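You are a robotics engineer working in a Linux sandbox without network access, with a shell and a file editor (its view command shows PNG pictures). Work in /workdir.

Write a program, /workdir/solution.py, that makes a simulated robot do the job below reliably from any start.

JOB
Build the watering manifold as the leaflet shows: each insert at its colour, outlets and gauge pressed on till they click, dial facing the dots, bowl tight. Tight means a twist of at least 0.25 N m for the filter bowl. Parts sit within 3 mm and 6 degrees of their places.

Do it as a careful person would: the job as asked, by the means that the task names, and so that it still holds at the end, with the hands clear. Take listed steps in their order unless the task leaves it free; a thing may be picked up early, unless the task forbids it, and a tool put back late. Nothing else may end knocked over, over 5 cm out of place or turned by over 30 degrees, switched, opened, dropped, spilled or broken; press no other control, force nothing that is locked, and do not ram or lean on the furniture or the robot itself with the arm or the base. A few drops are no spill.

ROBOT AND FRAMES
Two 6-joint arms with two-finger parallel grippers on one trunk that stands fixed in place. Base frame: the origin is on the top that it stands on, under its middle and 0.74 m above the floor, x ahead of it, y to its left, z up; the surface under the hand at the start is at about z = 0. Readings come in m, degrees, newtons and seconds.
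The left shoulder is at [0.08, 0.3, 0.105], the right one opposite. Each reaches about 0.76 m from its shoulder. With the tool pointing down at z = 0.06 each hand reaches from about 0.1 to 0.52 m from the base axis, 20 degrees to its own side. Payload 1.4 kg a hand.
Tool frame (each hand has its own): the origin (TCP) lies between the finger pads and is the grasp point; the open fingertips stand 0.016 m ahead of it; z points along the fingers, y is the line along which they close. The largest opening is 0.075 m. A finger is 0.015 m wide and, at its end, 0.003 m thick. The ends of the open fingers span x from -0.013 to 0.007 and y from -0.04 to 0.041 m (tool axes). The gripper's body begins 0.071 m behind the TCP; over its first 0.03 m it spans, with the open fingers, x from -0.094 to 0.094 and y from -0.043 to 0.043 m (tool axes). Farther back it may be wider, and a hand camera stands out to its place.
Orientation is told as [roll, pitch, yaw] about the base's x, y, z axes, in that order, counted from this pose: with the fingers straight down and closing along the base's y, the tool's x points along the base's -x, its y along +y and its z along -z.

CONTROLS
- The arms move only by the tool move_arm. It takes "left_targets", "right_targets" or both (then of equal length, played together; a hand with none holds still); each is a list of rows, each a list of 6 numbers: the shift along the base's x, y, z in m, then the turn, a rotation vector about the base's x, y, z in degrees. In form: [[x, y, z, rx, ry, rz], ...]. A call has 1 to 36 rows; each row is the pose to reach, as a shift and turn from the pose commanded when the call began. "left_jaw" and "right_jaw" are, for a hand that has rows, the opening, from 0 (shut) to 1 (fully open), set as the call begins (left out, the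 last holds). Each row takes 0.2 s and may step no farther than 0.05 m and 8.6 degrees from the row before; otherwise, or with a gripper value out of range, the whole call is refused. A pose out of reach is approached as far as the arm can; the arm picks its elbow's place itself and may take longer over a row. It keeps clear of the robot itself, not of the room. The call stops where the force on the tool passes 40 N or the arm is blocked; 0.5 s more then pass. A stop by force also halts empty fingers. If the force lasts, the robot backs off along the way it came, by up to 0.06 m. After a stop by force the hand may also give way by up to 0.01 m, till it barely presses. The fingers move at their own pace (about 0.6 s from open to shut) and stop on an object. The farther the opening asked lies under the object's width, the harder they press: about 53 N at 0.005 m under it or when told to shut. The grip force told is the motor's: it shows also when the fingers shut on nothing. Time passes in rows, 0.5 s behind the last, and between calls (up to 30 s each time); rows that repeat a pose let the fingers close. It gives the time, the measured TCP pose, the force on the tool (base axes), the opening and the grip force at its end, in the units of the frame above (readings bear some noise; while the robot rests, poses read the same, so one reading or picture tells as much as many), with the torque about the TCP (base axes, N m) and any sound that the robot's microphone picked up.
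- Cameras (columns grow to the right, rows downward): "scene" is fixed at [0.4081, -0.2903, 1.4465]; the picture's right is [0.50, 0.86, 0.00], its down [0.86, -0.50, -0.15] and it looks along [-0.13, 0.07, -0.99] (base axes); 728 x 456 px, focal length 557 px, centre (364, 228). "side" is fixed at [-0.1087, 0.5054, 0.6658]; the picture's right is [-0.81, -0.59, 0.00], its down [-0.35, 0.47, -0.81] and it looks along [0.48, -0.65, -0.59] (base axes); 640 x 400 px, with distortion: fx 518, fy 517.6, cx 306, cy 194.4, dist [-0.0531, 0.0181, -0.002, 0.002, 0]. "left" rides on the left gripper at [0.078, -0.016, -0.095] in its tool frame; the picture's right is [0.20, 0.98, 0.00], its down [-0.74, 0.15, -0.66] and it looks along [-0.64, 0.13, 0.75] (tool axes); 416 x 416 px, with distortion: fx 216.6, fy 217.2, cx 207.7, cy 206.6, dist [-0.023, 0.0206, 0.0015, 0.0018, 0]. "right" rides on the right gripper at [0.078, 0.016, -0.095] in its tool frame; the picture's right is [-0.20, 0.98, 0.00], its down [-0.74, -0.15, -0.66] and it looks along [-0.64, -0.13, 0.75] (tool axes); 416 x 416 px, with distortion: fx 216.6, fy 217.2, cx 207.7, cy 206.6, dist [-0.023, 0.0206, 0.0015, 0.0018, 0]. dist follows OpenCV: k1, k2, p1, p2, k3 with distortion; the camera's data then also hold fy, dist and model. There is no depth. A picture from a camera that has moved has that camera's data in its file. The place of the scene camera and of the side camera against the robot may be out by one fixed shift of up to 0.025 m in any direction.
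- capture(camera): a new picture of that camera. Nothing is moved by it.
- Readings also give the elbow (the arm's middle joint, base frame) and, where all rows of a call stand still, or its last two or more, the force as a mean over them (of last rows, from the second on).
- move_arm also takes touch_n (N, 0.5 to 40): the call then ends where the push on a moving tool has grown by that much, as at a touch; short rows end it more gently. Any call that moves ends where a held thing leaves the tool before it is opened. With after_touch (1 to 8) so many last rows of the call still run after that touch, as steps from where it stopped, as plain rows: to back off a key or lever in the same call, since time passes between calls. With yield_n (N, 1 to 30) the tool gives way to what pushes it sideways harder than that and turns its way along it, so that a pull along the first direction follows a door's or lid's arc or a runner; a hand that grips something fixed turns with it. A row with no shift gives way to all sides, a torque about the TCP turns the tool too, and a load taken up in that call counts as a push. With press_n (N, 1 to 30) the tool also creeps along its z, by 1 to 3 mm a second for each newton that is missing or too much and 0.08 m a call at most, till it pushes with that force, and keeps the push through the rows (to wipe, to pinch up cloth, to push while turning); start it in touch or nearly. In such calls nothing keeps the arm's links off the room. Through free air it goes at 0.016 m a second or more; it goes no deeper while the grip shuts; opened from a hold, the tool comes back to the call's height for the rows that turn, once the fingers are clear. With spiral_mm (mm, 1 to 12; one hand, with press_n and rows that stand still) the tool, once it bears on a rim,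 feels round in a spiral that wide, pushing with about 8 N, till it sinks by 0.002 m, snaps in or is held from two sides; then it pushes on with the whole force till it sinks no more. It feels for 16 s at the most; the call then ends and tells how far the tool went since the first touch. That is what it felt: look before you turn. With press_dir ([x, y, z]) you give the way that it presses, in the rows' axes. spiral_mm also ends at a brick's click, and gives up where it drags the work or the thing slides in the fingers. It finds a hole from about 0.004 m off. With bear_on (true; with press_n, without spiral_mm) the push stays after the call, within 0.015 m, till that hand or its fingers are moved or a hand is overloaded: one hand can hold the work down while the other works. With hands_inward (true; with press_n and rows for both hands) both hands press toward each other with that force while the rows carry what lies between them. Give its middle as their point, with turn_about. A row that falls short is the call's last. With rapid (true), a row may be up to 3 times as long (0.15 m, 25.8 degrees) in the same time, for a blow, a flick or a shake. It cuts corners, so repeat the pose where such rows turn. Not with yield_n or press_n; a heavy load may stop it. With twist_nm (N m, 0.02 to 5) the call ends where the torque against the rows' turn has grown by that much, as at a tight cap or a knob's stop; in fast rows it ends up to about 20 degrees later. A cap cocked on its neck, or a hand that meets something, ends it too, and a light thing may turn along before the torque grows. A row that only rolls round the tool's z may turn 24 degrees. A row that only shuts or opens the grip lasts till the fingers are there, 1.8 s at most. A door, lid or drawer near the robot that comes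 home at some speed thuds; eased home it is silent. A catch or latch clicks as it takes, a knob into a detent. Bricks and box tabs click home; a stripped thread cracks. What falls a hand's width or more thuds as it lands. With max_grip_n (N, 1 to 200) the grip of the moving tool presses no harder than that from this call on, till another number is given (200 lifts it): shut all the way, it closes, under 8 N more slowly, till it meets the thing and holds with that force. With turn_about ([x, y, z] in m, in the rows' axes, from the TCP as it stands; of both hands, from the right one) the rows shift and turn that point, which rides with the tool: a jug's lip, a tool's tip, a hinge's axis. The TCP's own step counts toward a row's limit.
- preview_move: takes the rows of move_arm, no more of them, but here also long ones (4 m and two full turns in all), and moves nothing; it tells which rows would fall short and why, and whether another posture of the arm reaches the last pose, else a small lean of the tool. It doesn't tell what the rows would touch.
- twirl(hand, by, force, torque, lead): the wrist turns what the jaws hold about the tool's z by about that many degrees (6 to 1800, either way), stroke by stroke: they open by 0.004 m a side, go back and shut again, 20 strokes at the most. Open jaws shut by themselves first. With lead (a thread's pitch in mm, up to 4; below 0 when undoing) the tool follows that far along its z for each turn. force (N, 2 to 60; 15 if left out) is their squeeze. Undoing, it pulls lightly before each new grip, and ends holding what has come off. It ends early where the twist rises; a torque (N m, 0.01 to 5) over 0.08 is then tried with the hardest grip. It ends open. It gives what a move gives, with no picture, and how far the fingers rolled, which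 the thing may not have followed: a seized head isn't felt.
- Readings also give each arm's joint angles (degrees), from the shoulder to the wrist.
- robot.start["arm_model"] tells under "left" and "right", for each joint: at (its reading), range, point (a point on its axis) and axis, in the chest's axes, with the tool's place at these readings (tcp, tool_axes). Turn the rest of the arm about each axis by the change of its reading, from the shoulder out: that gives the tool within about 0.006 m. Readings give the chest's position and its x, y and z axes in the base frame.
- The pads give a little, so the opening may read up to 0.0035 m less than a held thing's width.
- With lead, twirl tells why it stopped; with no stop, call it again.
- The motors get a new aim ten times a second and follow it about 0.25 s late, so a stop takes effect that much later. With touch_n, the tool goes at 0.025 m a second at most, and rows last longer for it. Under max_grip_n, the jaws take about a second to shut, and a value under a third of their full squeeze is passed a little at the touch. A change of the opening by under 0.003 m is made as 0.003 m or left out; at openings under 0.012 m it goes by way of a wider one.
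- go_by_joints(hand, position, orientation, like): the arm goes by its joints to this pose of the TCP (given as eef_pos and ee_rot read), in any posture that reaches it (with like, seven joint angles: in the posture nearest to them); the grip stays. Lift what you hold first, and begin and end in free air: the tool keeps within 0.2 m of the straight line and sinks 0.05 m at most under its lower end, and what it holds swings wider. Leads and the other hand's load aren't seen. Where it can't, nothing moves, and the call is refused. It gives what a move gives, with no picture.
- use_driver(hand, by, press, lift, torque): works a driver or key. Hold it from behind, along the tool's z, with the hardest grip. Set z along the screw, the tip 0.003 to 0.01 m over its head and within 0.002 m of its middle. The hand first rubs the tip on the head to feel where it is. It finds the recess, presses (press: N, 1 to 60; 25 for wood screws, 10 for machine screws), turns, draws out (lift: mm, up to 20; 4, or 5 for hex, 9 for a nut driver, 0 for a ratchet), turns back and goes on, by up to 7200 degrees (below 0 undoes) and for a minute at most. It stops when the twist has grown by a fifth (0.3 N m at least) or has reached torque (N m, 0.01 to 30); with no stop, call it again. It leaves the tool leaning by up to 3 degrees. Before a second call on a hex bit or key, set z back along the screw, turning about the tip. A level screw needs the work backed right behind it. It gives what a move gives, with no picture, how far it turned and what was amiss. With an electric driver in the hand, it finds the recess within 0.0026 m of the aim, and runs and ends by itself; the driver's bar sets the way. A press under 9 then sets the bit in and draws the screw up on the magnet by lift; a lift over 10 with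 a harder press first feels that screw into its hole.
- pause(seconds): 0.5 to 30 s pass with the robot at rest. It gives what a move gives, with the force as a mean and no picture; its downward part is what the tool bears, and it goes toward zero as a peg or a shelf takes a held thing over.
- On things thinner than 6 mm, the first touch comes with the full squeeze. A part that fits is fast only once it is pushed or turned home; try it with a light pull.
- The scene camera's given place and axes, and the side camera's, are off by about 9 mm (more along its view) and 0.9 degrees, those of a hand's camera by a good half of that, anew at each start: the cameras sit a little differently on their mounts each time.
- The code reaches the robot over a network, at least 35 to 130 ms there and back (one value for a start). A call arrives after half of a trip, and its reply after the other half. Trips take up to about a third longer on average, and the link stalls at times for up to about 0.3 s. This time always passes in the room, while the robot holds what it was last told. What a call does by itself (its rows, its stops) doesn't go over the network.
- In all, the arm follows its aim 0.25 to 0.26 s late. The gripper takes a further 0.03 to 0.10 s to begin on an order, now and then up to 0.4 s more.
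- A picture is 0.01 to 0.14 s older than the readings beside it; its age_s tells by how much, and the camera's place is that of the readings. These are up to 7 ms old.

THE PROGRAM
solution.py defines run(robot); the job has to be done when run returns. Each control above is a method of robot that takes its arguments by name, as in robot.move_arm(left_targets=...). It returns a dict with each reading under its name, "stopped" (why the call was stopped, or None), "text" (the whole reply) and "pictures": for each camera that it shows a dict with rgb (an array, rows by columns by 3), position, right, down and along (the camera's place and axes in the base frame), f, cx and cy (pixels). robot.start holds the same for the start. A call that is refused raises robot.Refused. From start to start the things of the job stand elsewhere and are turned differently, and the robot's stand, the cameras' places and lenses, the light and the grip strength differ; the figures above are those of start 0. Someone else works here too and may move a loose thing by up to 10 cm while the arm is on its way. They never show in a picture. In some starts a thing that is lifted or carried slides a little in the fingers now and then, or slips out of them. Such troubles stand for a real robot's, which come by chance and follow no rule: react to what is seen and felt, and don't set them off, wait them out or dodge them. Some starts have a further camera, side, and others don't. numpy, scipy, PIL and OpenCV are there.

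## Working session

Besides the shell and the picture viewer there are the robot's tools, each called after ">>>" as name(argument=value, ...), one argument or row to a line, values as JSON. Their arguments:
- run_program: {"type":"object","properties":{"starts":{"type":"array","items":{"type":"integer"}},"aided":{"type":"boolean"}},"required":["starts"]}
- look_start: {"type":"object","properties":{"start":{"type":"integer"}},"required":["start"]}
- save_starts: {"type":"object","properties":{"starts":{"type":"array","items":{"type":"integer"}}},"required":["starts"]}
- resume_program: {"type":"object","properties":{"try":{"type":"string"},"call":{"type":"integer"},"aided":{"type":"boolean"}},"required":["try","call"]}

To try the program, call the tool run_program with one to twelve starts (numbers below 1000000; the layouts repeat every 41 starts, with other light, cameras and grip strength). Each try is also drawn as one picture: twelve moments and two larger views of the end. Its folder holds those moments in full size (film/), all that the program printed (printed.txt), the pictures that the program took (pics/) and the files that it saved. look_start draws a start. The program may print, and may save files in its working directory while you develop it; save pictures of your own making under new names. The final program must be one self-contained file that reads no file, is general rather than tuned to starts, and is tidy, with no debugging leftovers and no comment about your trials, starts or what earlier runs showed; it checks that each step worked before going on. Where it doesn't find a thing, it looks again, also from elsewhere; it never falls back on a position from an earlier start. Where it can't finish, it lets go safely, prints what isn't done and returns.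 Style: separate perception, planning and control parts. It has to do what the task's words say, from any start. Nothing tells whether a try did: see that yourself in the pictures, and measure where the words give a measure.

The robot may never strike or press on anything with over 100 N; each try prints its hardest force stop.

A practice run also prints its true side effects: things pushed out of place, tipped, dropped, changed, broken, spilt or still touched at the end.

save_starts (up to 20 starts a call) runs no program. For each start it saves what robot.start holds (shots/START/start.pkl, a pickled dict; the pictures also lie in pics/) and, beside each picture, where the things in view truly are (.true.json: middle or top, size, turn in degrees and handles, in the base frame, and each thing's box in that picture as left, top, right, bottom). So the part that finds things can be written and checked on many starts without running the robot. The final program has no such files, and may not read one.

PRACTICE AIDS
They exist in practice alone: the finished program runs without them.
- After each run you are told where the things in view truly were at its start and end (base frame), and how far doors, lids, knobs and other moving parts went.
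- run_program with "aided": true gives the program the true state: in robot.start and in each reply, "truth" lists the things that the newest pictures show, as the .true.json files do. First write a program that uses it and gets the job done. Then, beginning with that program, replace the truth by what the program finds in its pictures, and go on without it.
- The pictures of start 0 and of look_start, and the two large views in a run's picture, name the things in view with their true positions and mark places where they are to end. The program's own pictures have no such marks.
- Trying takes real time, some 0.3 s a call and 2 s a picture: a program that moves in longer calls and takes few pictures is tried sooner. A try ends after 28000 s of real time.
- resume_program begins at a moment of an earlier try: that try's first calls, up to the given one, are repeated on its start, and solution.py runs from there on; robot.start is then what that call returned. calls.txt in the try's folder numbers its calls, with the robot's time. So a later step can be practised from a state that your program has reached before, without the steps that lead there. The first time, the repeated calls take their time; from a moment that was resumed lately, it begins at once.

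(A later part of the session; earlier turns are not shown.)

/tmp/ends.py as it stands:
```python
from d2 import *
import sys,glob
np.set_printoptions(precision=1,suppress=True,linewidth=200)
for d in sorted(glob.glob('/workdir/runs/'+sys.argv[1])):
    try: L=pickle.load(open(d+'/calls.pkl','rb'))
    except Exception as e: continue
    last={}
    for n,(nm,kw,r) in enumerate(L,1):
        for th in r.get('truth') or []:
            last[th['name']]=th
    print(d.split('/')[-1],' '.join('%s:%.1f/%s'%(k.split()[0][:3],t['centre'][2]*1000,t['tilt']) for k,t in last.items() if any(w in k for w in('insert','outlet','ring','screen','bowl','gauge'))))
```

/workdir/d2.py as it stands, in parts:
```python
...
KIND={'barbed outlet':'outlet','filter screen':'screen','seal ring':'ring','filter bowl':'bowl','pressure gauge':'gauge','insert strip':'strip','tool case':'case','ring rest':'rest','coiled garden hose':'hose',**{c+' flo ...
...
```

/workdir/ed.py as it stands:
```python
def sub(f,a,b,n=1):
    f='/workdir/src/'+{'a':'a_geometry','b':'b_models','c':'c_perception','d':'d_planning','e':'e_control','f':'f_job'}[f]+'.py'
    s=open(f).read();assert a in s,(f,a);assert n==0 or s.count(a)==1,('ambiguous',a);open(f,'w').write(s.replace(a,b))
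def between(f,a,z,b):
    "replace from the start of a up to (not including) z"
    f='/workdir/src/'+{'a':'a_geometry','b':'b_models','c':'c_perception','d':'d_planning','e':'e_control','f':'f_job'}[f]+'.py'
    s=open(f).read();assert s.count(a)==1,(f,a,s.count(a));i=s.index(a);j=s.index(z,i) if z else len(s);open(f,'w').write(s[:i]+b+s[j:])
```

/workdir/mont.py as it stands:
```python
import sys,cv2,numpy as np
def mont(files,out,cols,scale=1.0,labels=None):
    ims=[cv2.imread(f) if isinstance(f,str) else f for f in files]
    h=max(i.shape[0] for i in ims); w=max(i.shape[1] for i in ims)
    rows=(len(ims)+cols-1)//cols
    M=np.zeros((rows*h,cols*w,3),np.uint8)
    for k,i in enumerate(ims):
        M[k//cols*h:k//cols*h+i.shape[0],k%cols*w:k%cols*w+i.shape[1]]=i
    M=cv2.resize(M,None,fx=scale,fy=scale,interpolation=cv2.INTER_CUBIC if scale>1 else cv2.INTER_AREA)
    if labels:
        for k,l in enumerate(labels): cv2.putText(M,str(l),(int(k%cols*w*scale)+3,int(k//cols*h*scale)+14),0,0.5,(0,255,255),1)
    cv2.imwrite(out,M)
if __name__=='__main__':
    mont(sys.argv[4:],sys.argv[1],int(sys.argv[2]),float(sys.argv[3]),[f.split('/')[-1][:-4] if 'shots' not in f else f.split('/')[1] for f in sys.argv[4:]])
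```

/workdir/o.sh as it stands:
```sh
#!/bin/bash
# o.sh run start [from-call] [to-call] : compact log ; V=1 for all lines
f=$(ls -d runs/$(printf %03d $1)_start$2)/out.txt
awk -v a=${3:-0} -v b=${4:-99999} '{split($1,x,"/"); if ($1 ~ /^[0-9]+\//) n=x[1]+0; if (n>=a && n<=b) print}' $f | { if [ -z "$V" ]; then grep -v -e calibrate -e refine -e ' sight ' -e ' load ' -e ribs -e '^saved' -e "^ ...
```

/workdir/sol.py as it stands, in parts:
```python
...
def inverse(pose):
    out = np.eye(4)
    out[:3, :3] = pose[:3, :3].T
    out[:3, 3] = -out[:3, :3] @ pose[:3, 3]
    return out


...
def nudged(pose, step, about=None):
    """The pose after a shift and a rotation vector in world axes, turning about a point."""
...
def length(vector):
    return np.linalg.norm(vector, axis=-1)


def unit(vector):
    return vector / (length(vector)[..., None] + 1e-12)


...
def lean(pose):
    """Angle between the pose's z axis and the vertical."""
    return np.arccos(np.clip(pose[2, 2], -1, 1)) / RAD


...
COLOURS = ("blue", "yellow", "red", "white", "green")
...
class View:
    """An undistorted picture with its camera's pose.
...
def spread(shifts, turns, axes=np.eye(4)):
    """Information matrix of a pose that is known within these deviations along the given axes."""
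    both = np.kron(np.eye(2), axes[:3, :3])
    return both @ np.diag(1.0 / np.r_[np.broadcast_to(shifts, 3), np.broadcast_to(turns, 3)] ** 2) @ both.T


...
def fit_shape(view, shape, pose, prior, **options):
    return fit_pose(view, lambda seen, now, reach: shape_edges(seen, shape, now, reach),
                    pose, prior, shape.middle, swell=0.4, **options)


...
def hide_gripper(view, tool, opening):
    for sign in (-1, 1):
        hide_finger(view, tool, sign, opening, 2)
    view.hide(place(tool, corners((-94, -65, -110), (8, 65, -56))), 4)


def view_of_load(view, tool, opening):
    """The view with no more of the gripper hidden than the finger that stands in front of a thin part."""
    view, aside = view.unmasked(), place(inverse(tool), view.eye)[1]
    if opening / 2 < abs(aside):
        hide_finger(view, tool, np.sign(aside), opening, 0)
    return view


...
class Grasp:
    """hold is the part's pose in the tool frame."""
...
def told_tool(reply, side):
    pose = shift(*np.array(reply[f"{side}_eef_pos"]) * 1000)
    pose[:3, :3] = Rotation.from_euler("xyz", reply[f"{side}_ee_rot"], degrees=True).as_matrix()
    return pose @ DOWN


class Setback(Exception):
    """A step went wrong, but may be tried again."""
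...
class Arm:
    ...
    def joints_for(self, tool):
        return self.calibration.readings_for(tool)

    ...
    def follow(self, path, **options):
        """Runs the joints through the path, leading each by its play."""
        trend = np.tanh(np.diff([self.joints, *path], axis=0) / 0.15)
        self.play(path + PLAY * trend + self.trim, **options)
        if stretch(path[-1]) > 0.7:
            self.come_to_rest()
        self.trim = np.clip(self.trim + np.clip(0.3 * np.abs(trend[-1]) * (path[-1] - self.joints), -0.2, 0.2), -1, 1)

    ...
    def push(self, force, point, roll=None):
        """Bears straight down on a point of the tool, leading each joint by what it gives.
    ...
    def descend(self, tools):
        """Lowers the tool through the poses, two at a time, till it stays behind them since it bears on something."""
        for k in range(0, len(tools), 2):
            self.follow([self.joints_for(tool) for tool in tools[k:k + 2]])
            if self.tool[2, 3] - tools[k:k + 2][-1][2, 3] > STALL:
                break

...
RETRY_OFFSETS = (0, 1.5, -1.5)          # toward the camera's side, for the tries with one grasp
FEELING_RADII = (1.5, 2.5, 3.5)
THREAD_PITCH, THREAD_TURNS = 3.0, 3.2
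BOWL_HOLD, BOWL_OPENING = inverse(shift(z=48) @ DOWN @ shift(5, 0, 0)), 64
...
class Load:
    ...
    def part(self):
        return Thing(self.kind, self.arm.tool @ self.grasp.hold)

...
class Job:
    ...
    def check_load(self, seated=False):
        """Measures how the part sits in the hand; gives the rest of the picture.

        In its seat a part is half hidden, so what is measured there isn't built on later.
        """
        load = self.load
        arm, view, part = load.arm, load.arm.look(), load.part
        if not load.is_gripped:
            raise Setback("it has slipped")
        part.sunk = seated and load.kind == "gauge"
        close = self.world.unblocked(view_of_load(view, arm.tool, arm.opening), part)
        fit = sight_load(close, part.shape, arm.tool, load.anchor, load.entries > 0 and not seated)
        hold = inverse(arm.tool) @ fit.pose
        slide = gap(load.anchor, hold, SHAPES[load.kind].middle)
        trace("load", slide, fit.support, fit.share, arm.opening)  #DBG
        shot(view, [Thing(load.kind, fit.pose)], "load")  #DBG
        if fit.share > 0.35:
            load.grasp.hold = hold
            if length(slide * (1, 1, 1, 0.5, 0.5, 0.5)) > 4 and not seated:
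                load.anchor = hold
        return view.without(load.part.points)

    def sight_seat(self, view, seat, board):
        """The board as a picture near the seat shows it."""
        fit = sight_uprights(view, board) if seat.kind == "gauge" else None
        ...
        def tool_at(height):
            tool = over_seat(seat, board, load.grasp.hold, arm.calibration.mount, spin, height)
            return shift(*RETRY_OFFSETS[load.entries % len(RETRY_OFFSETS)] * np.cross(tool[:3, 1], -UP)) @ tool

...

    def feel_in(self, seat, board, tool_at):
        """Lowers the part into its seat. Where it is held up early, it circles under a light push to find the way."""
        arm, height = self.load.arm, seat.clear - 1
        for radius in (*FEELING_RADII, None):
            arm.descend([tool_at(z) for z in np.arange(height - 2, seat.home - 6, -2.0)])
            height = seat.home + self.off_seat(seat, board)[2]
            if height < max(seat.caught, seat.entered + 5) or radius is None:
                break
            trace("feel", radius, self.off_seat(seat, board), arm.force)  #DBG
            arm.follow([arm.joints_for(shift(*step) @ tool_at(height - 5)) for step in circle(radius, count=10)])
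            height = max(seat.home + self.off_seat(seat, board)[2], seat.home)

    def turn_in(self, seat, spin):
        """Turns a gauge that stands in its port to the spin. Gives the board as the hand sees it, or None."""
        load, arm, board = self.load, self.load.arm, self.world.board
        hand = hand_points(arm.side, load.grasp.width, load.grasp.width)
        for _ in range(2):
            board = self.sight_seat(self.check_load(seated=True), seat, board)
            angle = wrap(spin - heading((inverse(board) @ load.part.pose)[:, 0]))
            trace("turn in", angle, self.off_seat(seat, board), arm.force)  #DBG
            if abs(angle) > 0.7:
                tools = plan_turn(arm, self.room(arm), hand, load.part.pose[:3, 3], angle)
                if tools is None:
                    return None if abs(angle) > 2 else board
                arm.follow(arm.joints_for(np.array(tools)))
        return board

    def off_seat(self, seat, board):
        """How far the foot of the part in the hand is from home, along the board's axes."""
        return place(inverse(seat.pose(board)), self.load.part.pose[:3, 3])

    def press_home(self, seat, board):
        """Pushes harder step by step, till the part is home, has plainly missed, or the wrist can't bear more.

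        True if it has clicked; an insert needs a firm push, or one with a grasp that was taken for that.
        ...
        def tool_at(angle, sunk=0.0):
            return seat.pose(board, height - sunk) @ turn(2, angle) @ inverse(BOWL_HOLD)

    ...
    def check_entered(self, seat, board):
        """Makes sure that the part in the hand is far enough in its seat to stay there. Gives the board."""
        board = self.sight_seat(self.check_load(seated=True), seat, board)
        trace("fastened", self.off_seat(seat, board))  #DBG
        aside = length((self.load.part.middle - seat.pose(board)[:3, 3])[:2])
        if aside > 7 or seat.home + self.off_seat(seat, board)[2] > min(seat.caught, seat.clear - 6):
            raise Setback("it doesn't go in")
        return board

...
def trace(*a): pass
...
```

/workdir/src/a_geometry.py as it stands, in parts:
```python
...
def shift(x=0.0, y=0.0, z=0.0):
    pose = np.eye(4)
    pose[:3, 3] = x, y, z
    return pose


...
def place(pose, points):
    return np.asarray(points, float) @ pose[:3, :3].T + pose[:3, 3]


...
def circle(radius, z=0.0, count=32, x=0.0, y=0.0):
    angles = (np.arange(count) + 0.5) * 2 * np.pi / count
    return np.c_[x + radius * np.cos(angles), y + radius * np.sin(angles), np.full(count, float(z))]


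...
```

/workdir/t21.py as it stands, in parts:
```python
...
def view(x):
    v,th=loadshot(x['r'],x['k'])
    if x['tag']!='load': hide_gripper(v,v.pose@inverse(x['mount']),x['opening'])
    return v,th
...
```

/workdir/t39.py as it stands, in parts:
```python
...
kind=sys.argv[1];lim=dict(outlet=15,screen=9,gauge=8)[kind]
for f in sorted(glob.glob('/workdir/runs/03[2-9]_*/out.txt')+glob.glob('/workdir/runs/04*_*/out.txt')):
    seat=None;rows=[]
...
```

```bash
cd /workdir && grep -n "def loadshot" -A8 d2.py | cut -c1-260; cat > t41.py <<'E'
# t41.py GLOB : in-hand lean against truth, for priors on the tipping
from d2 import *
import glob,sys
NAME={v:k for k,v in KIND.items()}
def one(f):
    pic,pose,things,tr,n=pickle.load(open(f,'rb'));t=things[0]
    if t.kind in('ring',) or lean(t.pose)>35 or not tr: return None
    c=[x for x in tr if (t.kind in x['name'] if t.kind in COLOURS else x['name']==NAME.get(t.kind)) and length(np.array(x['centre'])*1000-t.middle)<35]
    if not c: return None
    d=f.rsplit('/',1)[0];S=pickle.load(open(d+'/state_prep.pkl','rb'));L=LOG(d)
    side=L[n-1][1]['camera']
    if side!='right': return None
    mount=S['arms'][0]['calibration'].mount;opening=L[n-2][2]['right_opening']*1000
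    tool=pose@inverse(mount);v=View(pic,pose);hide_gripper(v,tool,opening);v=view_of_load(v,tool,opening)
    out=[lean(t.pose)]
    for tip in (2,5,10):
        fit=fit_shape(v,t.shape,t.pose,spread((1.2,0.4,1.2),(1,tip,1),tool),reaches=(5,3,2,2));out+=[lean(fit.pose),fit.share]
    tilt=Grasp(inverse(tool)@t.pose,0,0).tilt
    return ('insert' if t.kind in COLOURS else t.kind,d.split('/')[-1],n,c[0]['tilt'],tilt,opening,*out)
@functools.lru_cache(maxsize=2)
def LOG(d): return pickle.load(open(d+'/calls.pkl','rb'))
if __name__=='__main__':
    from multiprocessing import Pool
    F=sorted(glob.glob('/workdir/runs/'+sys.argv[1]+'/p*_load.pkl'))
    R=[r for r in Pool(2).map(one,F,chunksize=20) if r]
    pickle.dump(R,open('t41.pkl','wb'))
    for kind in sorted({r[0] for r in R}):
      for big in (0,1):
        A=np.array([r[3:] for r in R if r[0]==kind and (r[3]>=5)==big])
        if len(A): print(kind,'big' if big else 'small',len(A),[np.percentile(np.abs(A[:,k]-A[:,0]),[50,90,100]).round(1).tolist() for k in (3,4,6,8)])
E
time ./py t41.py '04[01]_*'
```

```text
47:def loadshot(r,k):
48-    f=glob.glob(rundir(r)+'/p%03d_*.pkl'%int(k))[0];p,pose,things,tr,n=pickle.load(open(f,'rb'));v=View(p,pose);v.name=f.split('/')[-1][:-4];v.n=n;v.truth=tr;return v,things
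49-def drawn(v,things,sc,box=None):
50-    im=overlay(v,[],sc,box);x0,y0=box[:2] if box else(0,0);o=im.copy()
51-    for t in things:
52-        if not v.in_front(t.points).all(): continue
53-        for p in visible_pieces(t.shape,t.pose,v.eye):
54-            u=(v.project(place(t.pose,p.points))-[x0,y0]+.5)*sc-.5
55-            cv2.polylines(o,[(cv2.convexHull(np.clip(u,-3000,3000).astype(np.float32))*16).astype(np.int32)],True,(255,0,255),1,cv2.LINE_AA,4)
bowl small 140 [[1.1, 1.9, 2.8], [1.2, 2.2, 3.3], [1.2, 2.3, 3.4], [1.2, 2.3, 3.4]]
bowl big 1 [[0.8, 0.8, 0.8], [0.3, 0.3, 0.3], [0.1, 0.1, 0.1], [0.0, 0.0, 0.0]]
gauge small 199 [[0.9, 2.4, 10.0], [1.1, 2.7, 8.6], [1.4, 4.1, 9.7], [1.6, 5.8, 17.8]]
gauge big 38 [[6.3, 9.6, 10.2], [5.0, 9.5, 10.4], [3.1, 8.7, 10.5], [2.3, 8.1, 10.4]]
insert small 607 [[0.6, 1.2, 12.0], [0.6, 1.4, 12.9], [0.7, 3.2, 13.3], [0.7, 6.0, 19.0]]
insert big 7 [[7.1, 8.3, 9.0], [5.9, 7.1, 7.7], [2.8, 5.4, 6.2], [2.8, 5.2, 5.8]]
outlet small 361 [[0.6, 1.7, 3.5], [0.6, 1.7, 5.1], [0.6, 1.9, 6.2], [0.7, 2.0, 7.1]]
outlet big 11 [[5.4, 12.6, 13.1], [4.6, 12.4, 12.9], [1.1, 12.4, 12.9], [1.2, 12.4, 12.9]]
screen small 127 [[0.4, 1.5, 3.7], [0.4, 2.1, 4.1], [0.4, 2.2, 4.5], [0.4, 2.2, 4.5]]
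screen big 4 [[0.7, 1.1, 1.2], [0.9, 1.2, 1.3], [0.9, 1.2, 1.3], [0.9, 1.2, 1.3]]
real	0m33.680s
user	0m59.814s
sys	0m5.202s
```

```bash
cd /workdir && python3 - <<'E'
import pickle
R=pickle.load(open('t41.pkl','rb'))
last=None
for r in R:
    if r[3]>=5 and r[0]!='bowl' and abs(r[3]-r[6])>3 or abs(r[3]-r[6])>5:
        print(r[0],r[1][2:].replace('_start',':'),r[2],'true',r[3],'grasp %.0f/%.0f'%r[4:6],'est %.1f | %.1f (%.2f) %.1f (%.2f) %.1f (%.2f)'%r[6:])
E
```

```text
outlet 0:431 464 true 14 grasp -45/28 est 1.4 | 1.6 (0.66) 1.6 (0.65) 1.6 (0.65)
outlet 0:431 467 true 14 grasp -45/28 est 0.9 | 1.1 (0.65) 1.1 (0.64) 1.1 (0.64)
outlet 0:431 472 true 13 grasp -46/28 est 0.5 | 0.7 (0.69) 0.7 (0.69) 0.7 (0.69)
outlet 0:431 489 true 7 grasp -45/28 est 0.8 | 1.1 (0.71) 1.2 (0.71) 1.2 (0.71)
gauge 0:431 907 true 4 grasp -11/19 est 9.3 | 9.3 (0.33) 9.5 (0.33) 9.9 (0.34)
gauge 0:431 911 true 9 grasp -11/19 est 2.0 | 2.1 (0.66) 2.4 (0.67) 2.0 (0.65)
gauge 0:431 914 true 10 grasp -11/19 est 0.3 | 0.4 (0.65) 1.1 (0.65) 2.2 (0.66)
gauge 0:431 918 true 10 grasp -11/19 est 0.4 | 0.6 (0.65) 1.5 (0.65) 1.9 (0.66)
gauge 0:431 930 true 10 grasp -11/19 est 1.9 | 1.5 (0.71) 1.4 (0.72) 5.3 (0.75)
gauge 0:431 934 true 10 grasp -13/19 est 1.4 | 2.5 (0.61) 4.5 (0.63) 4.8 (0.63)
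gauge 0:431 937 true 10 grasp -9/19 est 3.3 | 4.9 (0.69) 5.9 (0.71) 6.0 (0.71)
gauge 0:431 939 true 10 grasp -9/19 est 3.5 | 5.1 (0.70) 5.9 (0.69) 6.0 (0.69)
gauge 0:431 943 true 7 grasp -12/19 est 2.3 | 2.4 (0.71) 1.9 (0.72) 7.2 (0.83)
gauge 0:431 958 true 10 grasp -11/19 est 1.8 | 1.9 (0.68) 2.0 (0.69) 2.1 (0.69)
gauge 0:431 962 true 9 grasp -12/19 est 1.4 | 1.6 (0.59) 1.5 (0.59) 1.5 (0.59)
gauge 0:431 965 true 9 grasp -11/19 est 1.3 | 1.3 (0.65) 1.2 (0.68) 7.0 (0.76)
gauge 0:431 967 true 9 grasp -11/19 est 1.3 | 1.2 (0.70) 7.1 (0.70) 8.8 (0.56)
gauge 0:431 974 true 10 grasp -11/19 est 0.4 | 0.5 (0.71) 1.3 (0.71) 1.9 (0.74)
gauge 0:431 987 true 10 grasp -12/19 est 1.6 | 1.4 (0.68) 1.3 (0.67) 1.3 (0.68)
gauge 0:431 991 true 10 grasp -12/19 est 0.3 | 0.9 (0.55) 9.6 (0.67) 10.0 (0.69)
gauge 0:431 1024 true 2 grasp -43/19 est 9.7 | 9.4 (0.67) 8.6 (0.62) 7.1 (0.63)
gauge 0:431 1027 true 9 grasp -41/19 est 1.7 | 3.5 (0.63) 7.6 (0.69) 7.8 (0.68)
gauge 0:431 1033 true 7 grasp -42/19 est 0.9 | 0.3 (0.51) 5.9 (0.59) 6.7 (0.49)
gauge 0:431 1048 true 9 grasp -42/19 est 0.7 | 1.7 (0.58) 8.7 (0.66) 9.5 (0.68)
outlet 1:434 436 true 5 grasp -52/29 est 0.9 | 0.4 (0.69) 5.4 (0.60) 6.0 (0.63)
outlet 1:434 439 true 6 grasp -53/29 est 0.5 | 4.4 (0.56) 6.9 (0.64) 7.1 (0.65)
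outlet 1:434 444 true 6 grasp -52/29 est 0.6 | 0.9 (0.72) 6.8 (0.64) 7.0 (0.63)
gauge 1:437 950 true 6 grasp -61/43 est 1.8 | 2.5 (0.37) 3.4 (0.39) 3.7 (0.39)
gauge 1:437 958 true 1 grasp -70/43 est 11.0 | 9.6 (0.60) 8.7 (0.62) 8.2 (0.65)
gauge 1:437 961 true 11 grasp -68/43 est 1.3 | 1.3 (0.60) 1.3 (0.62) 1.3 (0.63)
gauge 1:437 968 true 10 grasp -68/43 est 0.8 | 1.7 (0.64) 1.9 (0.64) 1.9 (0.65)
gauge 1:437 978 true 11 grasp -68/43 est 0.8 | 0.6 (0.51) 0.5 (0.51) 0.6 (0.50)
insert 1:440 271 true 25 grasp -29/15 est 16.0 | 17.3 (0.96) 18.8 (0.98) 19.2 (1.00)
insert 1:440 275 true 24 grasp -29/15 est 16.1 | 17.4 (0.82) 19.1 (0.84) 20.2 (0.86)
insert 1:440 278 true 9 grasp -31/15 est 2.2 | 3.7 (0.89) 6.7 (0.95) 7.3 (0.95)
insert 1:440 281 true 8 grasp -31/15 est 0.9 | 2.5 (0.88) 5.9 (0.93) 7.2 (0.95)
insert 1:440 286 true 8 grasp -31/15 est 0.6 | 2.1 (0.84) 5.2 (0.89) 6.7 (0.93)
insert 1:440 297 true 7 grasp -30/15 est 0.6 | 0.5 (0.60) 2.8 (0.59) 4.2 (0.56)
insert 1:440 323 true 6 grasp -0/15 est 1.4 | 1.1 (0.65) 6.7 (0.74) 10.8 (0.64)
insert 1:442 231 true 0 grasp 13/16 est 12.0 | 12.9 (0.77) 13.3 (0.75) 13.5 (0.75)
gauge 1:442 888 true 0 grasp -64/42 est 7.0 | 3.2 (0.35) 5.0 (0.33) 8.7 (0.34)
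gauge 1:443 913 true 5 grasp -27/19 est 1.8 | 2.7 (0.54) 2.9 (0.54) 2.9 (0.54)
```

```bash
cd /workdir && python3 - <<'E'
s=open('t41.py').read()
a=s.index("    for tip in (2,5,10):");b=s.index("    tilt=Grasp")
s=s[:a]+'''    for tip,st in ((2,0),(8,0),(8,-7),(8,7)):
        P=nudged(t.pose,np.r_[0,0,0,tool[:3,1]*st],tool[:3,3])
        fit=fit_shape(v,t.shape,P,spread((1.2,0.4,1.2),(1,tip,1),tool),reaches=(3,2,2,2),expected=t.pose);out+=[lean(fit.pose),fit.share,fit.support]
'''+s[b:]
s=s[:s.index("    for kind in sorted")]
open('t42.py','w').write(s.replace('t41.pkl','t42.pkl'))
E
./py t42.py '0[34][0-5]_*'; cat > t43.py <<'E'
import pickle,numpy as np
R=pickle.load(open('t42.pkl','rb'))
for kind in ('insert','outlet','gauge','screen'):
    A=np.array([r[3:] for r in R if r[0]==kind]);true=A[:,0];est=A[:,3];C=A[:,4:].reshape(len(A),4,3)
    print(kind,len(A),'as run: >3:',(abs(est-true)>3).sum(),'>5:',(abs(est-true)>5).sum())
    for col,name in ((1,'share'),(2,'support')):
      for tau in (1.03,1.06,1.1,1.15):
        row=[]
        for use in ([1],[1,2,3]):
            k=np.array(use)[C[:,use,col].argmax(1)];b=C[np.arange(len(A)),k];take=b[:,col]>tau*C[:,0,col]
            e=np.where(take,b[:,0],est);err=abs(e-true);old=abs(est-true)
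            row.append('>3:%d >5:%d better %d worse %d'%((err>3).sum(),(err>5).sum(),(err<old-2).sum(),(err>old+2).sum()))
        print('  ',name,tau,' | '.join(row))
E
python3 t43.py
```

```text
multiprocessing.pool.RemoteTraceback: 
"""
Traceback (most recent call last):
  File "/workdir/t42.py", line 10, in one
    d=f.rsplit('/',1)[0];S=pickle.load(open(d+'/state_prep.pkl','rb'));L=LOG(d)
                                       ~~~~^^^^^^^^^^^^^^^^^^^^^^^^^^
FileNotFoundError: [Errno 2] No such file or directory: '/workdir/runs/030_start14/state_prep.pkl'
"""

The above exception was the direct cause of the following exception:

Traceback (most recent call last):
  File "/workdir/t42.py", line 26, in <module>
    R=[r for r in Pool(2).map(one,F,chunksize=20) if r]
                  ~~~~~~~~~~~^^^^^^^^^^^^^^^^^^^^
FileNotFoundError: [Errno 2] No such file or directory: '/workdir/runs/030_start14/state_prep.pkl'
Traceback (most recent call last):
  File "/workdir/t43.py", line 2, in <module>
    R=pickle.load(open('t42.pkl','rb'))
                  ~~~~^^^^^^^^^^^^^^^^
FileNotFoundError: [Errno 2] No such file or directory: 't42.pkl'
```

```bash
cd /workdir && sed -i "s#F=sorted(glob.glob('/workdir/runs/'+sys.argv\[1\]+'/p\*_load.pkl'))#F=sorted(f for g in sys.argv[1:] for f in glob.glob('/workdir/runs/'+g+'/p*_load.pkl'))#" t42.py && time ./py t42.py '03[2-5]_*' '04[01]_*' 2>&1 | tail -3; python3 t43.py
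```

```text
insert 1844 as run: >3: 14 >5: 12
   share 1.03 >3:144 >5:104 better 6 worse 136 | >3:253 >5:215 better 6 worse 245
   share 1.06 >3:121 >5:92 better 4 worse 110 | >3:214 >5:186 better 4 worse 205
   share 1.1 >3:92 >5:77 better 2 worse 80 | >3:171 >5:155 better 2 worse 163
   share 1.15 >3:60 >5:49 better 0 worse 46 | >3:117 >5:108 better 0 worse 105
   support 1.03 >3:146 >5:105 better 6 worse 139 | >3:271 >5:228 better 6 worse 263
   support 1.06 >3:131 >5:95 better 4 worse 118 | >3:241 >5:202 better 4 worse 228
   support 1.1 >3:111 >5:86 better 3 worse 99 | >3:201 >5:173 better 3 worse 189
   support 1.15 >3:83 >5:66 better 1 worse 69 | >3:149 >5:132 better 1 worse 136
outlet 1140 as run: >3: 29 >5: 18
   share 1.03 >3:37 >5:20 better 0 worse 10 | >3:60 >5:38 better 5 worse 39
   share 1.06 >3:32 >5:19 better 0 worse 4 | >3:46 >5:30 better 5 worse 23
   share 1.1 >3:30 >5:18 better 0 worse 1 | >3:40 >5:26 better 3 worse 14
   share 1.15 >3:30 >5:18 better 0 worse 1 | >3:34 >5:20 better 2 worse 7
   support 1.03 >3:37 >5:20 better 0 worse 11 | >3:56 >5:33 better 5 worse 35
   support 1.06 >3:32 >5:20 better 0 worse 4 | >3:51 >5:32 better 2 worse 24
   support 1.1 >3:32 >5:20 better 0 worse 3 | >3:42 >5:26 better 2 worse 15
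   support 1.15 >3:31 >5:19 better 0 worse 2 | >3:36 >5:22 better 2 worse 9
gauge 509 as run: >3: 67 >5: 43
   share 1.03 >3:101 >5:51 better 7 worse 38 | >3:111 >5:49 better 23 worse 75
   share 1.06 >3:91 >5:50 better 5 worse 24 | >3:90 >5:45 better 19 worse 50
   share 1.1 >3:77 >5:48 better 3 worse 10 | >3:74 >5:44 better 14 worse 23
   share 1.15 >3:71 >5:45 better 1 worse 3 | >3:66 >5:39 better 10 worse 8
   support 1.03 >3:101 >5:51 better 7 worse 36 | >3:124 >5:69 better 18 worse 75
   support 1.06 >3:85 >5:48 better 5 worse 17 | >3:93 >5:57 better 14 worse 42
   support 1.1 >3:73 >5:44 better 2 worse 6 | >3:79 >5:50 better 6 worse 18
   support 1.15 >3:71 >5:45 better 0 worse 3 | >3:72 >5:47 better 3 worse 8
screen 408 as run: >3: 10 >5: 1
   share 1.03 >3:9 >5:0 better 1 worse 0 | >3:15 >5:0 better 6 worse 11
   share 1.06 >3:9 >5:0 better 1 worse 0 | >3:16 >5:0 better 5 worse 11
   share 1.1 >3:9 >5:0 better 1 worse 0 | >3:15 >5:0 better 2 worse 8
   share 1.15 >3:9 >5:0 better 1 worse 0 | >3:10 >5:0 better 2 worse 2
   support 1.03 >3:9 >5:0 better 1 worse 0 | >3:20 >5:5 better 5 worse 18
   support 1.06 >3:9 >5:0 better 1 worse 0 | >3:17 >5:3 better 3 worse 14
   support 1.1 >3:9 >5:0 better 1 worse 0 | >3:17 >5:3 better 2 worse 12
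   support 1.15 >3:9 >5:0 better 1 worse 0 | >3:12 >5:0 better 2 worse 5
real	1m48.657s
user	3m18.729s
sys	0m14.351s
```

```bash
cd /workdir && cat > t44.py <<'E'
# gauge stands: estimate at letting go against the truth afterwards
from d2 import *
import re,glob,sys
np.set_printoptions(precision=1,suppress=True,linewidth=200)
rows=[]
for f in sorted(glob.glob('/workdir/runs/03[2-9]_*/out.txt')+glob.glob('/workdir/runs/04[01]_*/out.txt')):
    seat=None;R=[]
    for l in open(f,errors='ignore'):
        l=re.sub(' +',' ',l.strip()).replace('[ ','[');w=l.split(' ')
        if len(w)<2: continue
        if w[1]=='=====': seat='gauge' in l
        if w[1]=='fastened' and seat:
            o=np.array(l[l.index('[')+1:l.index(']')].split(),float)
            if o[2]<7.5: R.append((int(w[0].split('/')[0]),o))
    if not R: continue
    try: L=pickle.load(open(f.replace('out.txt','calls.pkl'),'rb'))
    except Exception: continue
    T=[(n,np.array(t['centre'])*1000,t['tilt']) for n,(nm,kw,r) in enumerate(L,1) for t in r.get('truth') or [] if nm=='capture' and 'gauge' in t['name']]
    if not T: continue
    for n,o in R:
        a=[t for t in T if t[0]>=n][:2]
        rows.append((length(o[:2]),f.split('/')[-2],n,o,[((t[1]-T[-1][1]).round().tolist(),t[2]) for t in a]))
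rows.sort(key=lambda r:-r[0]);print(len(rows))
for r in rows:
    if r[0]>3.2 or length(np.array(r[4][-1][0]))>4: print('%.1f'%r[0],*r[1:])
E
./py t44.py
```

```text
61
10.0 033_start202 831 [-9.8  2.   4.8] [([0.0, 1.0, 1.0], 2), ([0.0, -2.0, 19.0], 15)]
8.6 032_start9 1058 [-3.   8.1  4.3] [([16.0, 0.0, 0.0], 3), ([56.0, -17.0, -55.0], 77)]
7.0 041_start437 978 [-5.4  4.4  5.6] [([6.0, 8.0, 4.0], 11), ([145.0, 22.0, -62.0], 78)]
5.1 033_start103 1007 [ 1.2 -5.   4.7] [([0.0, -1.0, 1.0], 2), ([0.0, 0.0, 1.0], 0)]
4.8 040_start416 918 [-3.8  2.9  4.5] [([2.0, 1.0, 1.0], 4), ([5.0, 4.0, 77.0], 3)]
4.4 041_start438 936 [4.4 0.6 3.6] [([1.0, -1.0, 1.0], 2), ([0.0, 0.0, 1.0], 0)]
3.4 032_start15 886 [-2.8  1.9  3.1] [([0.0, 1.0, 1.0], 1), ([0.0, 0.0, 1.0], 0)]
3.4 040_start422 941 [3.2 1.  3.9] [([0.0, -2.0, 3.0], 4), ([0.0, 0.0, 1.0], 0)]
3.3 040_start416 974 [-3.3  0.2  2.8] [([1.0, 1.0, 1.0], 3), ([0.0, 0.0, 1.0], 0)]
3.3 040_start426 950 [-2.3  2.3  2.6] [([0.0, 0.0, 1.0], 1), ([0.0, 0.0, 1.0], 0)]Traceback (most recent call last):
  File "/workdir/t44.py", line 25, in <module>
    if r[0]>3.2 or length(np.array(r[4][-1][0]))>4: print('%.1f'%r[0],*r[1:])
                                   ~~~~^^^^
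IndexError: list index out of range
```

```bash
cd /workdir && cat > /tmp/e.py <<'E'
from ed import *
sub('f','''FEELING_RADII = (1.5, 2.5, 3.5)
''','''FEELING_RADII, STEM_RADII, LIGHT_PUSH = (1.5, 2.5, 3.5), (1.5, 3, 4.5, 5.5), 7
''')
between('f','    def feel_in(','    def turn_in(','''    def feel_in(self, seat, board, tool_at):
        """Lowers the part into its seat. Where it is held up early, it circles under a light push to find the way.

        A gauge's stem jams in the port's mouth unless it is pushed straight down from where it stands.
        """
        arm, foot, height = self.load.arm, self.load.grasp.hold[:3, 3], seat.clear - 1
        deep, is_gauge, roll = max(seat.caught, seat.entered + 5), seat.kind == "gauge", arm.read[5]
        for tried, radius in enumerate((*(STEM_RADII if is_gauge else FEELING_RADII), None)):
            if not (tried and is_gauge):
                arm.descend([tool_at(z) for z in np.arange(height - 2, seat.home - 6, -2.0)])
            before, height = np.inf, self.foot_height(seat, board)
            while is_gauge and deep <= height < before - 0.8:
                arm.push(LIGHT_PUSH, foot, roll)
                before, height = height, self.foot_height(seat, board)
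            if height < deep or radius is None:
                break
            trace("feel", radius, self.off_seat(seat, board), arm.force)  #DBG
            arm.follow([arm.joints_for(shift(*step) @ tool_at(height - 5)) for step in circle(radius, count=10)])
            height = max(self.foot_height(seat, board), seat.home)

''')
sub('f','''        return place(inverse(seat.pose(board)), self.load.part.pose[:3, 3])
''','''        return place(inverse(seat.pose(board)), self.load.part.pose[:3, 3])

    def foot_height(self, seat, board):
        return seat.home + self.off_seat(seat, board)[2]
''')
sub('f','''                height = seat.home + self.off_seat(seat, board)[2]
                trace("push"''','''                height = self.foot_height(seat, board)
                trace("push"''')
sub('f','''        aside = length((self.load.part.middle - seat.pose(board)[:3, 3])[:2])
        if aside > 7 or seat.home + self.off_seat(seat, board)[2] > min(seat.caught, seat.clear - 6):
''','''        aside = max(length((self.load.part.middle - seat.pose(board)[:3, 3])[:2]), length(self.off_seat(seat, board)[:2]))
        if aside > 6.5 or self.foot_height(seat, board) > min(seat.caught, seat.clear - 6):
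''')
sub('f','''                load.anchor = hold
        return view.without''','''                load.anchor = hold
                if abs(slide[4]) > 8 and 0 < load.entries < len(RETRY_OFFSETS):
                    load.entries = len(RETRY_OFFSETS)
                    raise Setback("it has tipped between the fingers")
        return view.without''')
sub('f','''        In its seat a part is half hidden, so what is measured there isn't built on later.
''','''        In its seat a part is half hidden, so what is measured there isn't built on later. One that
        a miss has tipped far is not measured well enough, and gets no more tries with that grasp.
''')
E
./py /tmp/e.py && grep -n "def gap" -A10 src/a_geometry.py; grep -n "def between" -A8 ed.py; grep -ah "fastened" runs/03[2-9]*/out.txt runs/04[01]*/out.txt | python3 -c "
import sys,numpy as np
A=np.array([l[l.index('[')+1:l.index(']')].split() for l in sys.stdin],float);r=np.hypot(A[:,0],A[:,1]);print(len(A),A[r>5.5])"
```

```text
70:def gap(start, end, local=(0, 0, 0)):
71-    """Shift of a point that rides with the pose, and rotation vector, from start to end."""
72-    rotation = Rotation.from_matrix(end[:3, :3] @ start[:3, :3].T).as_rotvec(degrees=True)
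73-    return np.r_[place(end, local) - place(start, local), rotation]
74-
75-
76-def length(vector):
77-    return np.linalg.norm(vector, axis=-1)
78-
79-
80-def unit(vector):
4:def between(f,a,z,b):
5-    "replace from the start of a up to (not including) z"
6-    f='/workdir/src/'+{'a':'a_geometry','b':'b_models','c':'c_perception','d':'d_planning','e':'e_control','f':'f_job'}[f]+'.py'
7-    s=open(f).read();assert s.count(a)==1,(f,a,s.count(a));i=s.index(a);j=s.index(z,i) if z else len(s);open(f,'w').write(s[:i]+b+s[j:])
673 [[ -6.2   3.2   4.7]
 [ -6.8   0.   17. ]
 [ -1.5   6.4  12.2]
 [ -3.    8.1   4.3]
 [  3.4  -4.5   0.8]
 [ -9.8   2.    4.8]
 [-12.6  -3.2   9.6]
 [  2.5   6.1   1.8]
 [ -1.7  12.    2. ]
 [  0.6   9.8   2.2]
 [ -1.8  11.5   2.5]
 [ -4.1   6.7  14.2]
 [  2.4  -5.9   8.3]
 [  2.2  -5.8   8.9]
 [ -5.4   4.4   5.6]]
```

```bash
cd /workdir && grep -a -A2 -E "fastened \[ *(-1.7 +12|0.6 +9.8|-1.8 +11.5|2.5 +6.1|-6.2 +3.2)" runs/03[2-9]*/out.txt runs/04[01]*/out.txt | cut -c1-230 | sed 's/  */ /g'
```

```text
runs/032_start21/out.txt:521/780s fastened [-6.2 3.2 4.7]
runs/032_start21/out.txt-525/783s sight (116 0.659 [-0.9 -0.9 2.5 -0.5 -0.5 -0.1])
runs/032_start21/out.txt-525/783s verify outlet at the red dot [-0.7 1.1 3. 5.3 -2.7 8.2] 88 0.557 ((insert [ 343. -275. 58.] 3 -63) (outlet [ 341. -272. 74.] 8 -108))
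--
runs/033_start213/out.txt:178/265s fastened [2.5 6.1 1.8]
runs/033_start213/out.txt-182/269s sight (182 0.933 [-0.7 -0.7 0.7 0.2 0.2 -0.1])
runs/033_start213/out.txt-182/269s verify red insert [ 0.1 -0. 9.4 -2.1 -1.9 -0.8] 42 0.84 ((insert [ 345. -376. 64.] 15 -93))
--
runs/034_start260/out.txt:612/887s fastened [-1.7 12. 2. ]
runs/034_start260/out.txt-616/891s sight (111 0.949 [ 0.8 0.8 -0.5 -0.5 0.1 0.3])
runs/034_start260/out.txt-616/891s verify outlet at the red dot [ 0.3 1.1 0. 3.7 -5. 1.5] 71 0.717 ((insert [375. 42. 58.] 0 95) (insert [425. 42. 58.] 1 15) (outlet [373. 41. 71.] 7 -63))
--
runs/034_start282/out.txt:79/120s fastened [0.6 9.8 2.2]
runs/034_start282/out.txt-blue insert: it doesn't go in
runs/034_start282/out.txt-79/120s SETBACK it doesn't go in 
--
runs/035_start301/out.txt:598/870s fastened [-1.8 11.5 2.5]
runs/035_start301/out.txt-602/874s sight (121 0.984 [-0.4 0.5 -0.4 -0.6 0. 0.2])
runs/035_start301/out.txt-602/874s verify outlet at the red dot [ 0.3 0.6 0.2 2.9 -4.2 -0.9] 76 0.731 ((insert [375. 42. 58.] 1 75) (insert [425. 42. 58.] 0 21) (outlet [373. 41. 71.] 5 -102))
```

```bash
cd /workdir && ./py /tmp/ends.py '03[2-5]_*' | python3 -c "
import sys,re
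n=0
for l in sys.stdin:
    n+=1
    b=[w for w in l.split()[1:] if int(w.split('/')[1])>=3]
    if b: print(l.split()[0],b)
print(n)"; sh o.sh 33 213 165 215 | grep -v "agreement\|dial\|cross" | cut -c1-170
```

```text
032_start21 ['red:58.0/3']
032_start33 ['gre:58.0/3']
033_start114 ['pre:10.0/90']
033_start125 ['pre:10.0/90']
033_start213 ['red:59.0/5']
034_start260 ['pre:10.0/90']
034_start265 ['fil:25.0/91', 'pre:10.0/90']
035_start317 ['fil:25.0/91', 'pre:10.0/90']
48
169/255s lowered [-0.9 -1.8 10.1] [-0.4 -1.6 5.]
172/259s push 16 [-0.9 -3 8.2] 0.861 [1.1 0 18.1]
173/260s push 22 [-0.5 -3.4 7.2] 0.956 [-0.7 0.2 23.4]
174/261s push 28 [-1.2 -5.6 3.] 1.75 [0.9 0.3 26.8]
175/262s push 34 [-0.6 -4 0.6] 1.35 [-0.3 -0.1 31.5]
178/265s fastened [2.5 6.1 1.8]
182/269s verify red insert [0.1 0 9.4 -2.1 -1.9 -0.8] 42 0.84 ((insert [345 -376 64.] 15 -93))
185/273s verify red insert [-0.7 -0.1 6.8 -6.2 9.1 12.7] 39 0.83 ((insert [345 -376 64.] 15 -93))
188/279s verify red insert [0.4 -0.2 8.7 -3.1 -4.2 -6.2] 40 0.833 ((insert [345 -376 64.] 15 -93))
188/279s fetch [324.4 -372.5 65.7] 5.21 2.64 ((r 0 0)) [1 0 36.5] 30
192/285s pregrasp [-0.3 -2.8 -0.2 0.2 0.1 -0.6] 23 0.523
195/288s reached [0 0.] [0 -0.2 0.1 0 0 -0.1] [-0.2 -0.5 2.5]
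196/290s gripped 16
199/293s push 16 [2.5 0.5 4.1] 5.07 [-1.3 1 14.6]
200/294s push 22 [0.6 -1.6 -0.3] 5.1 [-0.5 -0.5 19.6]
201/296s push 28 [-0.1 -3.6 -3.2] 5.33 [-1 -1.7 25.7]
204/298s fastened [0.6 -0.2 2.5]
208/302s verify red insert [0.4 0.2 4.1 -0.2 -0.5 8.3] 46 1 ((insert [343 -375 59.] 6 -93))
211/307s verify red insert [-0.2 0.3 1.9 -1.2 -2.2 3.3] 42 0.894 ((insert [343 -375 59.] 6 -93))
211/307s ===== white insert
```

```bash
cd /workdir && cat > t45.py <<'E'
import re,glob,sys,numpy as np
np.set_printoptions(precision=1,suppress=True,linewidth=200)
R=[]
for f in sorted(glob.glob('runs/03[1-9]_*/out.txt')+glob.glob('runs/04[01]_*/out.txt')):
    seat=None;row=None
    for l in open(f,errors='ignore'):
        l=re.sub(' +',' ',l.strip()).replace('[ ','[');w=l.split(' ')
        if len(w)<2: continue
        if w[1]=='=====': seat='insert' in l
        if not seat: continue
        v=lambda:np.array(l[l.index('[')+1:l.index(']')].split(),float)
        if w[1]=='deliver': ch=l[l.index('(('):]
        if w[1]=='lowered': row=[f.split('/')[1],w[0].split('/')[0],ch,v(),[]]
        if w[1]=='push' and row: row[4].append((float(w[2]),v()))
        if w[1]=='fastened' and row: R.append(row+[v()]);row=None
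S=[r for r in R if len(r[4])>=4 and r[4][3][0]>21]
H=np.array([[r[3][2]]+[p[1][2] for p in r[4][:4]] for r in S]);print(len(R),len(S));print(np.percentile(H,[0,50,90,97,99,100],axis=0))
for r in sorted(S,key=lambda r:-r[4][3][1][2])[:14]: print(*r[:4],np.array([p[1][2] for p in r[4]]),np.array([p[1][1] for p in r[4]]),r[5])
E
python3 t45.py
```

```text
433 377
[[ -0.7  -2.   -3.5  -5.2 -13.4]
 [  8.9   8.2   5.2   1.5  -2.1]
 [ 10.3   9.8   7.    3.2  -0.8]
 [ 10.8  10.1   8.9   4.3   0.1]
 [ 11.   10.6   9.7   9.    7.3]
 [ 11.5  11.   10.5   9.7   9.1]]
033_start191 227 ((r 0 0)) [-1.7 -2.4 11.4] [11.  10.5  9.7  9.1] [-2.2 -2.3 -2.4 -2.3] [-1.7 -2.8 12.8]
034_start246 64 ((r 0 0)) [ 0.5 -1.9 10.5] [10.1  9.9  9.6  9. ] [-2.2 -2.2 -2.4 -2.9] [ 1.4 -2.2 10.4]
032_start27 169 ((r -11 0)) [-1.3 -2.2 10.6] [10.1  9.6  8.9  8.1  3.8  3.1] [-2.5 -2.8 -2.9 -3.3 -5.3 -5.5] [-1.4 -1.9 11.4]
033_start191 156 ((r -11 0)) [-1.3 -1.9 10.6] [10.   9.5  8.9  7.5  3.7  2.8] [-2.4 -2.6 -3.  -4.8 -5.8 -6.1] [-0.8 -2.1 10.7]
041_start440 262 ((r -12 0)) [-0.4 -1.4 10.2] [ 9.9  9.5  8.8  7.3  4.  -6.1] [-1.9 -2.3 -2.6 -3.5 -5.4  2.6] [2.7 2.9 4. ]
031_start6 160 ((r -11 0)) [-0.7 -1.9 10.7] [10.4 10.1  9.7  7.2  4.7  3.9] [-2.1 -2.3 -2.9 -4.6 -5.5 -5.8] [-1.  -1.8 11. ]
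033_start213 169 ((r -11 0)) [-0.9 -1.8 10.1] [9.6 9.  8.2 7.2 3.  0.6] [-2.1 -2.6 -3.  -3.4 -5.6 -4. ] [2.5 6.1 1.8]
034_start282 70 ((r -11 0)) [-0.3 -1.9 10.4] [10.2  9.9  9.4  7.1  4.6 -7. ] [-2.3 -2.9 -3.3 -4.6 -6.   2.4] [0.6 9.8 2.2]
040_start427 110 ((r 1 0)) [-0.4  0.  10.2] [ 8.3  6.3  2.8  0.4 -2.7] [-0.  -0.2  0.1 -0.1 -1.8] [-0.3 -0.3  0.8]
032_start33 255 ((r 1 0)) [-0.2 -0.3 11.5] [11.   7.1  4.7  0.2 -2.7] [-0.3 -0.4 -0.1 -0.3 -2.1] [-0.3 -1.5  2.4]
031_start10 62 ((r 1 0)) [ 0.   0.4 11. ] [10.6  6.9  2.8  0.1 -2.8] [ 0.4  0.4  0.3  0.5 -1.5] [ 0.1 -0.8  1.4]
031_start11 186 ((r 1 0)) [-0.9 -1.2 10.8] [10.6  6.5  3.6  0.1 -3. ] [-1.1 -0.5 -0.7 -0.7 -2.3] [-1.  -1.   1.3]
034_start265 159 ((r 1 0)) [ 0.1 -0.  10.8] [10.6  6.8  4.2  0.1 -1.8] [ 0.2  0.   0.2 -0.  -0.6] [-0.1 -0.4  1.6]
040_start429 159 ((r 0 0)) [-0.3 -0.2 10.1] [ 9.9  6.6  3.   0.1 -2.5] [-0.3 -0.2  0.  -0.1 -0.7] [0.1 0.1 1.1]
```

```bash
cd /workdir && cat > t46.py <<'E'
# entries of pegs: offsets at 'lowered' along the camera's sight and across, hits and misses
from d2 import *
import re,glob,sys
np.set_printoptions(precision=1,suppress=True,linewidth=200)
kind=sys.argv[1];R=[]
for f in sorted(glob.glob('/workdir/runs/03[1-9]_*/out.txt')+glob.glob('/workdir/runs/04[01]_*/out.txt')):
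    d=f.rsplit('/',1)[0]
    try: board=pickle.load(open(d+'/state_prep.pkl','rb'))['world'].board;L=pickle.load(open(d+'/calls.pkl','rb'))
    except Exception: continue
    seat=None;row=None
    for l in open(f,errors='ignore'):
        l=re.sub(' +',' ',l.strip()).replace('[ ','[');w=l.split(' ')
        if len(w)<2: continue
        if w[1]=='=====': seat=kind in l
        if not seat: continue
        v=lambda:np.array(l[l.index('[')+1:l.index(']')].split(),float)
        if w[1]=='deliver': ch=l[l.index('(('):];tilt=int(ch[2:].split()[1]);side='right' if ch[2]=='r' else 'left'
        if w[1]=='lowered':
            n=int(w[0].split('/')[0]);T=told_tool(L[n-1][2],side);e=(inverse(board)@T)[:3,:3]@np.array([-78.,-16 if side=='right' else 16,105]);u=unit(e[:2]);w_=np.array([-u[1],u[0]])
            row=dict(run=d.split('/')[-1],n=n,tilt=tilt,u=u,B=np.array([u,w_]),low=v(),push=[],slope=length(e[:2])/max(-e[2],length(e[:2])))
        if w[1]=='push' and row: row['push'].append(v())
        if w[1]=='fastened' and row: row['fast']=v();R.append(row);row=None
for lo,hi in ((-30,-18),(-18,-6),(-6,6),(6,60)):
    S=[r for r in R if lo<r['tilt']<=hi and len(r['push'])>=3]
    if not S: continue
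    hit=[r for r in S if r['push'][2][2]<7]
    print('tilt',lo,hi,len(S),'slope %.2f'%np.mean([r['slope'] for r in S]))
    for name,get in (('low',lambda r:r['low']),('push10',lambda r:r['push'][1]),('fast',lambda r:r['fast'])):
        A=np.array([r['B']@get(r)[:2] for r in hit]);print('   ',name,'mean',A.mean(0),'sd',A.std(0),'range',A.min(0),A.max(0))
    for r in S:
        if r['push'][2][2]>=7: print('    miss',r['run'],r['n'],r['u'],r['B']@r['low'][:2],r['push'][2][2])
E
./py t46.py insert
```

```text
tilt -30 -18 58 slope 1.00
    low mean [1.3 0.3] sd [0.7 0.4] range [-0.6 -0.8] [4.6 1.1]
    push10 mean [-0.2 -0. ] sd [0.7 0.6] range [-1.7 -2.5] [2.9 1. ]
    fast mean [0.7 0.1] sd [0.8 0.2] range [-0.8 -0.6] [5.1 0.5]
tilt -18 -6 127 slope 1.00
    low mean [0.5 0.2] sd [0.5 0.5] range [-1.1 -1.2] [2.2 1.1]
    push10 mean [-0.4  0. ] sd [0.5 0.5] range [-1.5 -1.2] [0.8 1.1]
    fast mean [ 0.  -0.1] sd [0.6 0.2] range [-1.5 -1. ] [1.5 0.5]
    miss 031_start6 160 [0.1 1. ] [-2.   0.4] 9.7
    miss 032_start27 169 [0.4 0.9] [-2.5  0.3] 8.9
    miss 033_start158 202 [0.2 1. ] [-2.9 -0.3] 10.1
    miss 033_start191 156 [0.4 0.9] [-2.3  0.4] 8.9
    miss 033_start213 169 [0.4 0.9] [-2.  0.] 8.2
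    miss 034_start282 70 [0.2 1. ] [-1.9 -0. ] 9.4
    miss 040_start425 120 [0.2 1. ] [-2.1 -0.1] 10.6
    miss 040_start426 208 [0.5 0.9] [-3.4 -0.2] 10.7
    miss 041_start440 262 [0.6 0.8] [-1.4 -0.5] 8.8
tilt -6 6 191 slope 0.74
    low mean [-0.2  0.1] sd [0.4 0.4] range [-1.5 -1. ] [1.3 1.2]
    push10 mean [0. 0.] sd [0.4 0.4] range [-1.1 -1.2] [1.1 1.1]
    fast mean [-0.3 -0.1] sd [0.6 0.2] range [-1.6 -0.7] [2.6 0.4]
    miss 033_start191 227 [0.7 0.8] [-2.9 -0.3] 9.7
    miss 033_start202 199 [0.4 0.9] [-2.5  1.1] 9.9
    miss 034_start246 64 [-0.3  1. ] [-2.   0.1] 9.6
tilt 6 60 45 slope 0.27
    low mean [ 1.5 -1.5] sd [0.9 1. ] range [-1.1 -3.6] [4.  1.6]
    push10 mean [-0.7 -0.2] sd [1.4 1.2] range [-2.7 -3.4] [3.7 2.5]
    fast mean [-0.1 -0.1] sd [0.9 0.5] range [-0.9 -1.7] [4.8 1.2]
```

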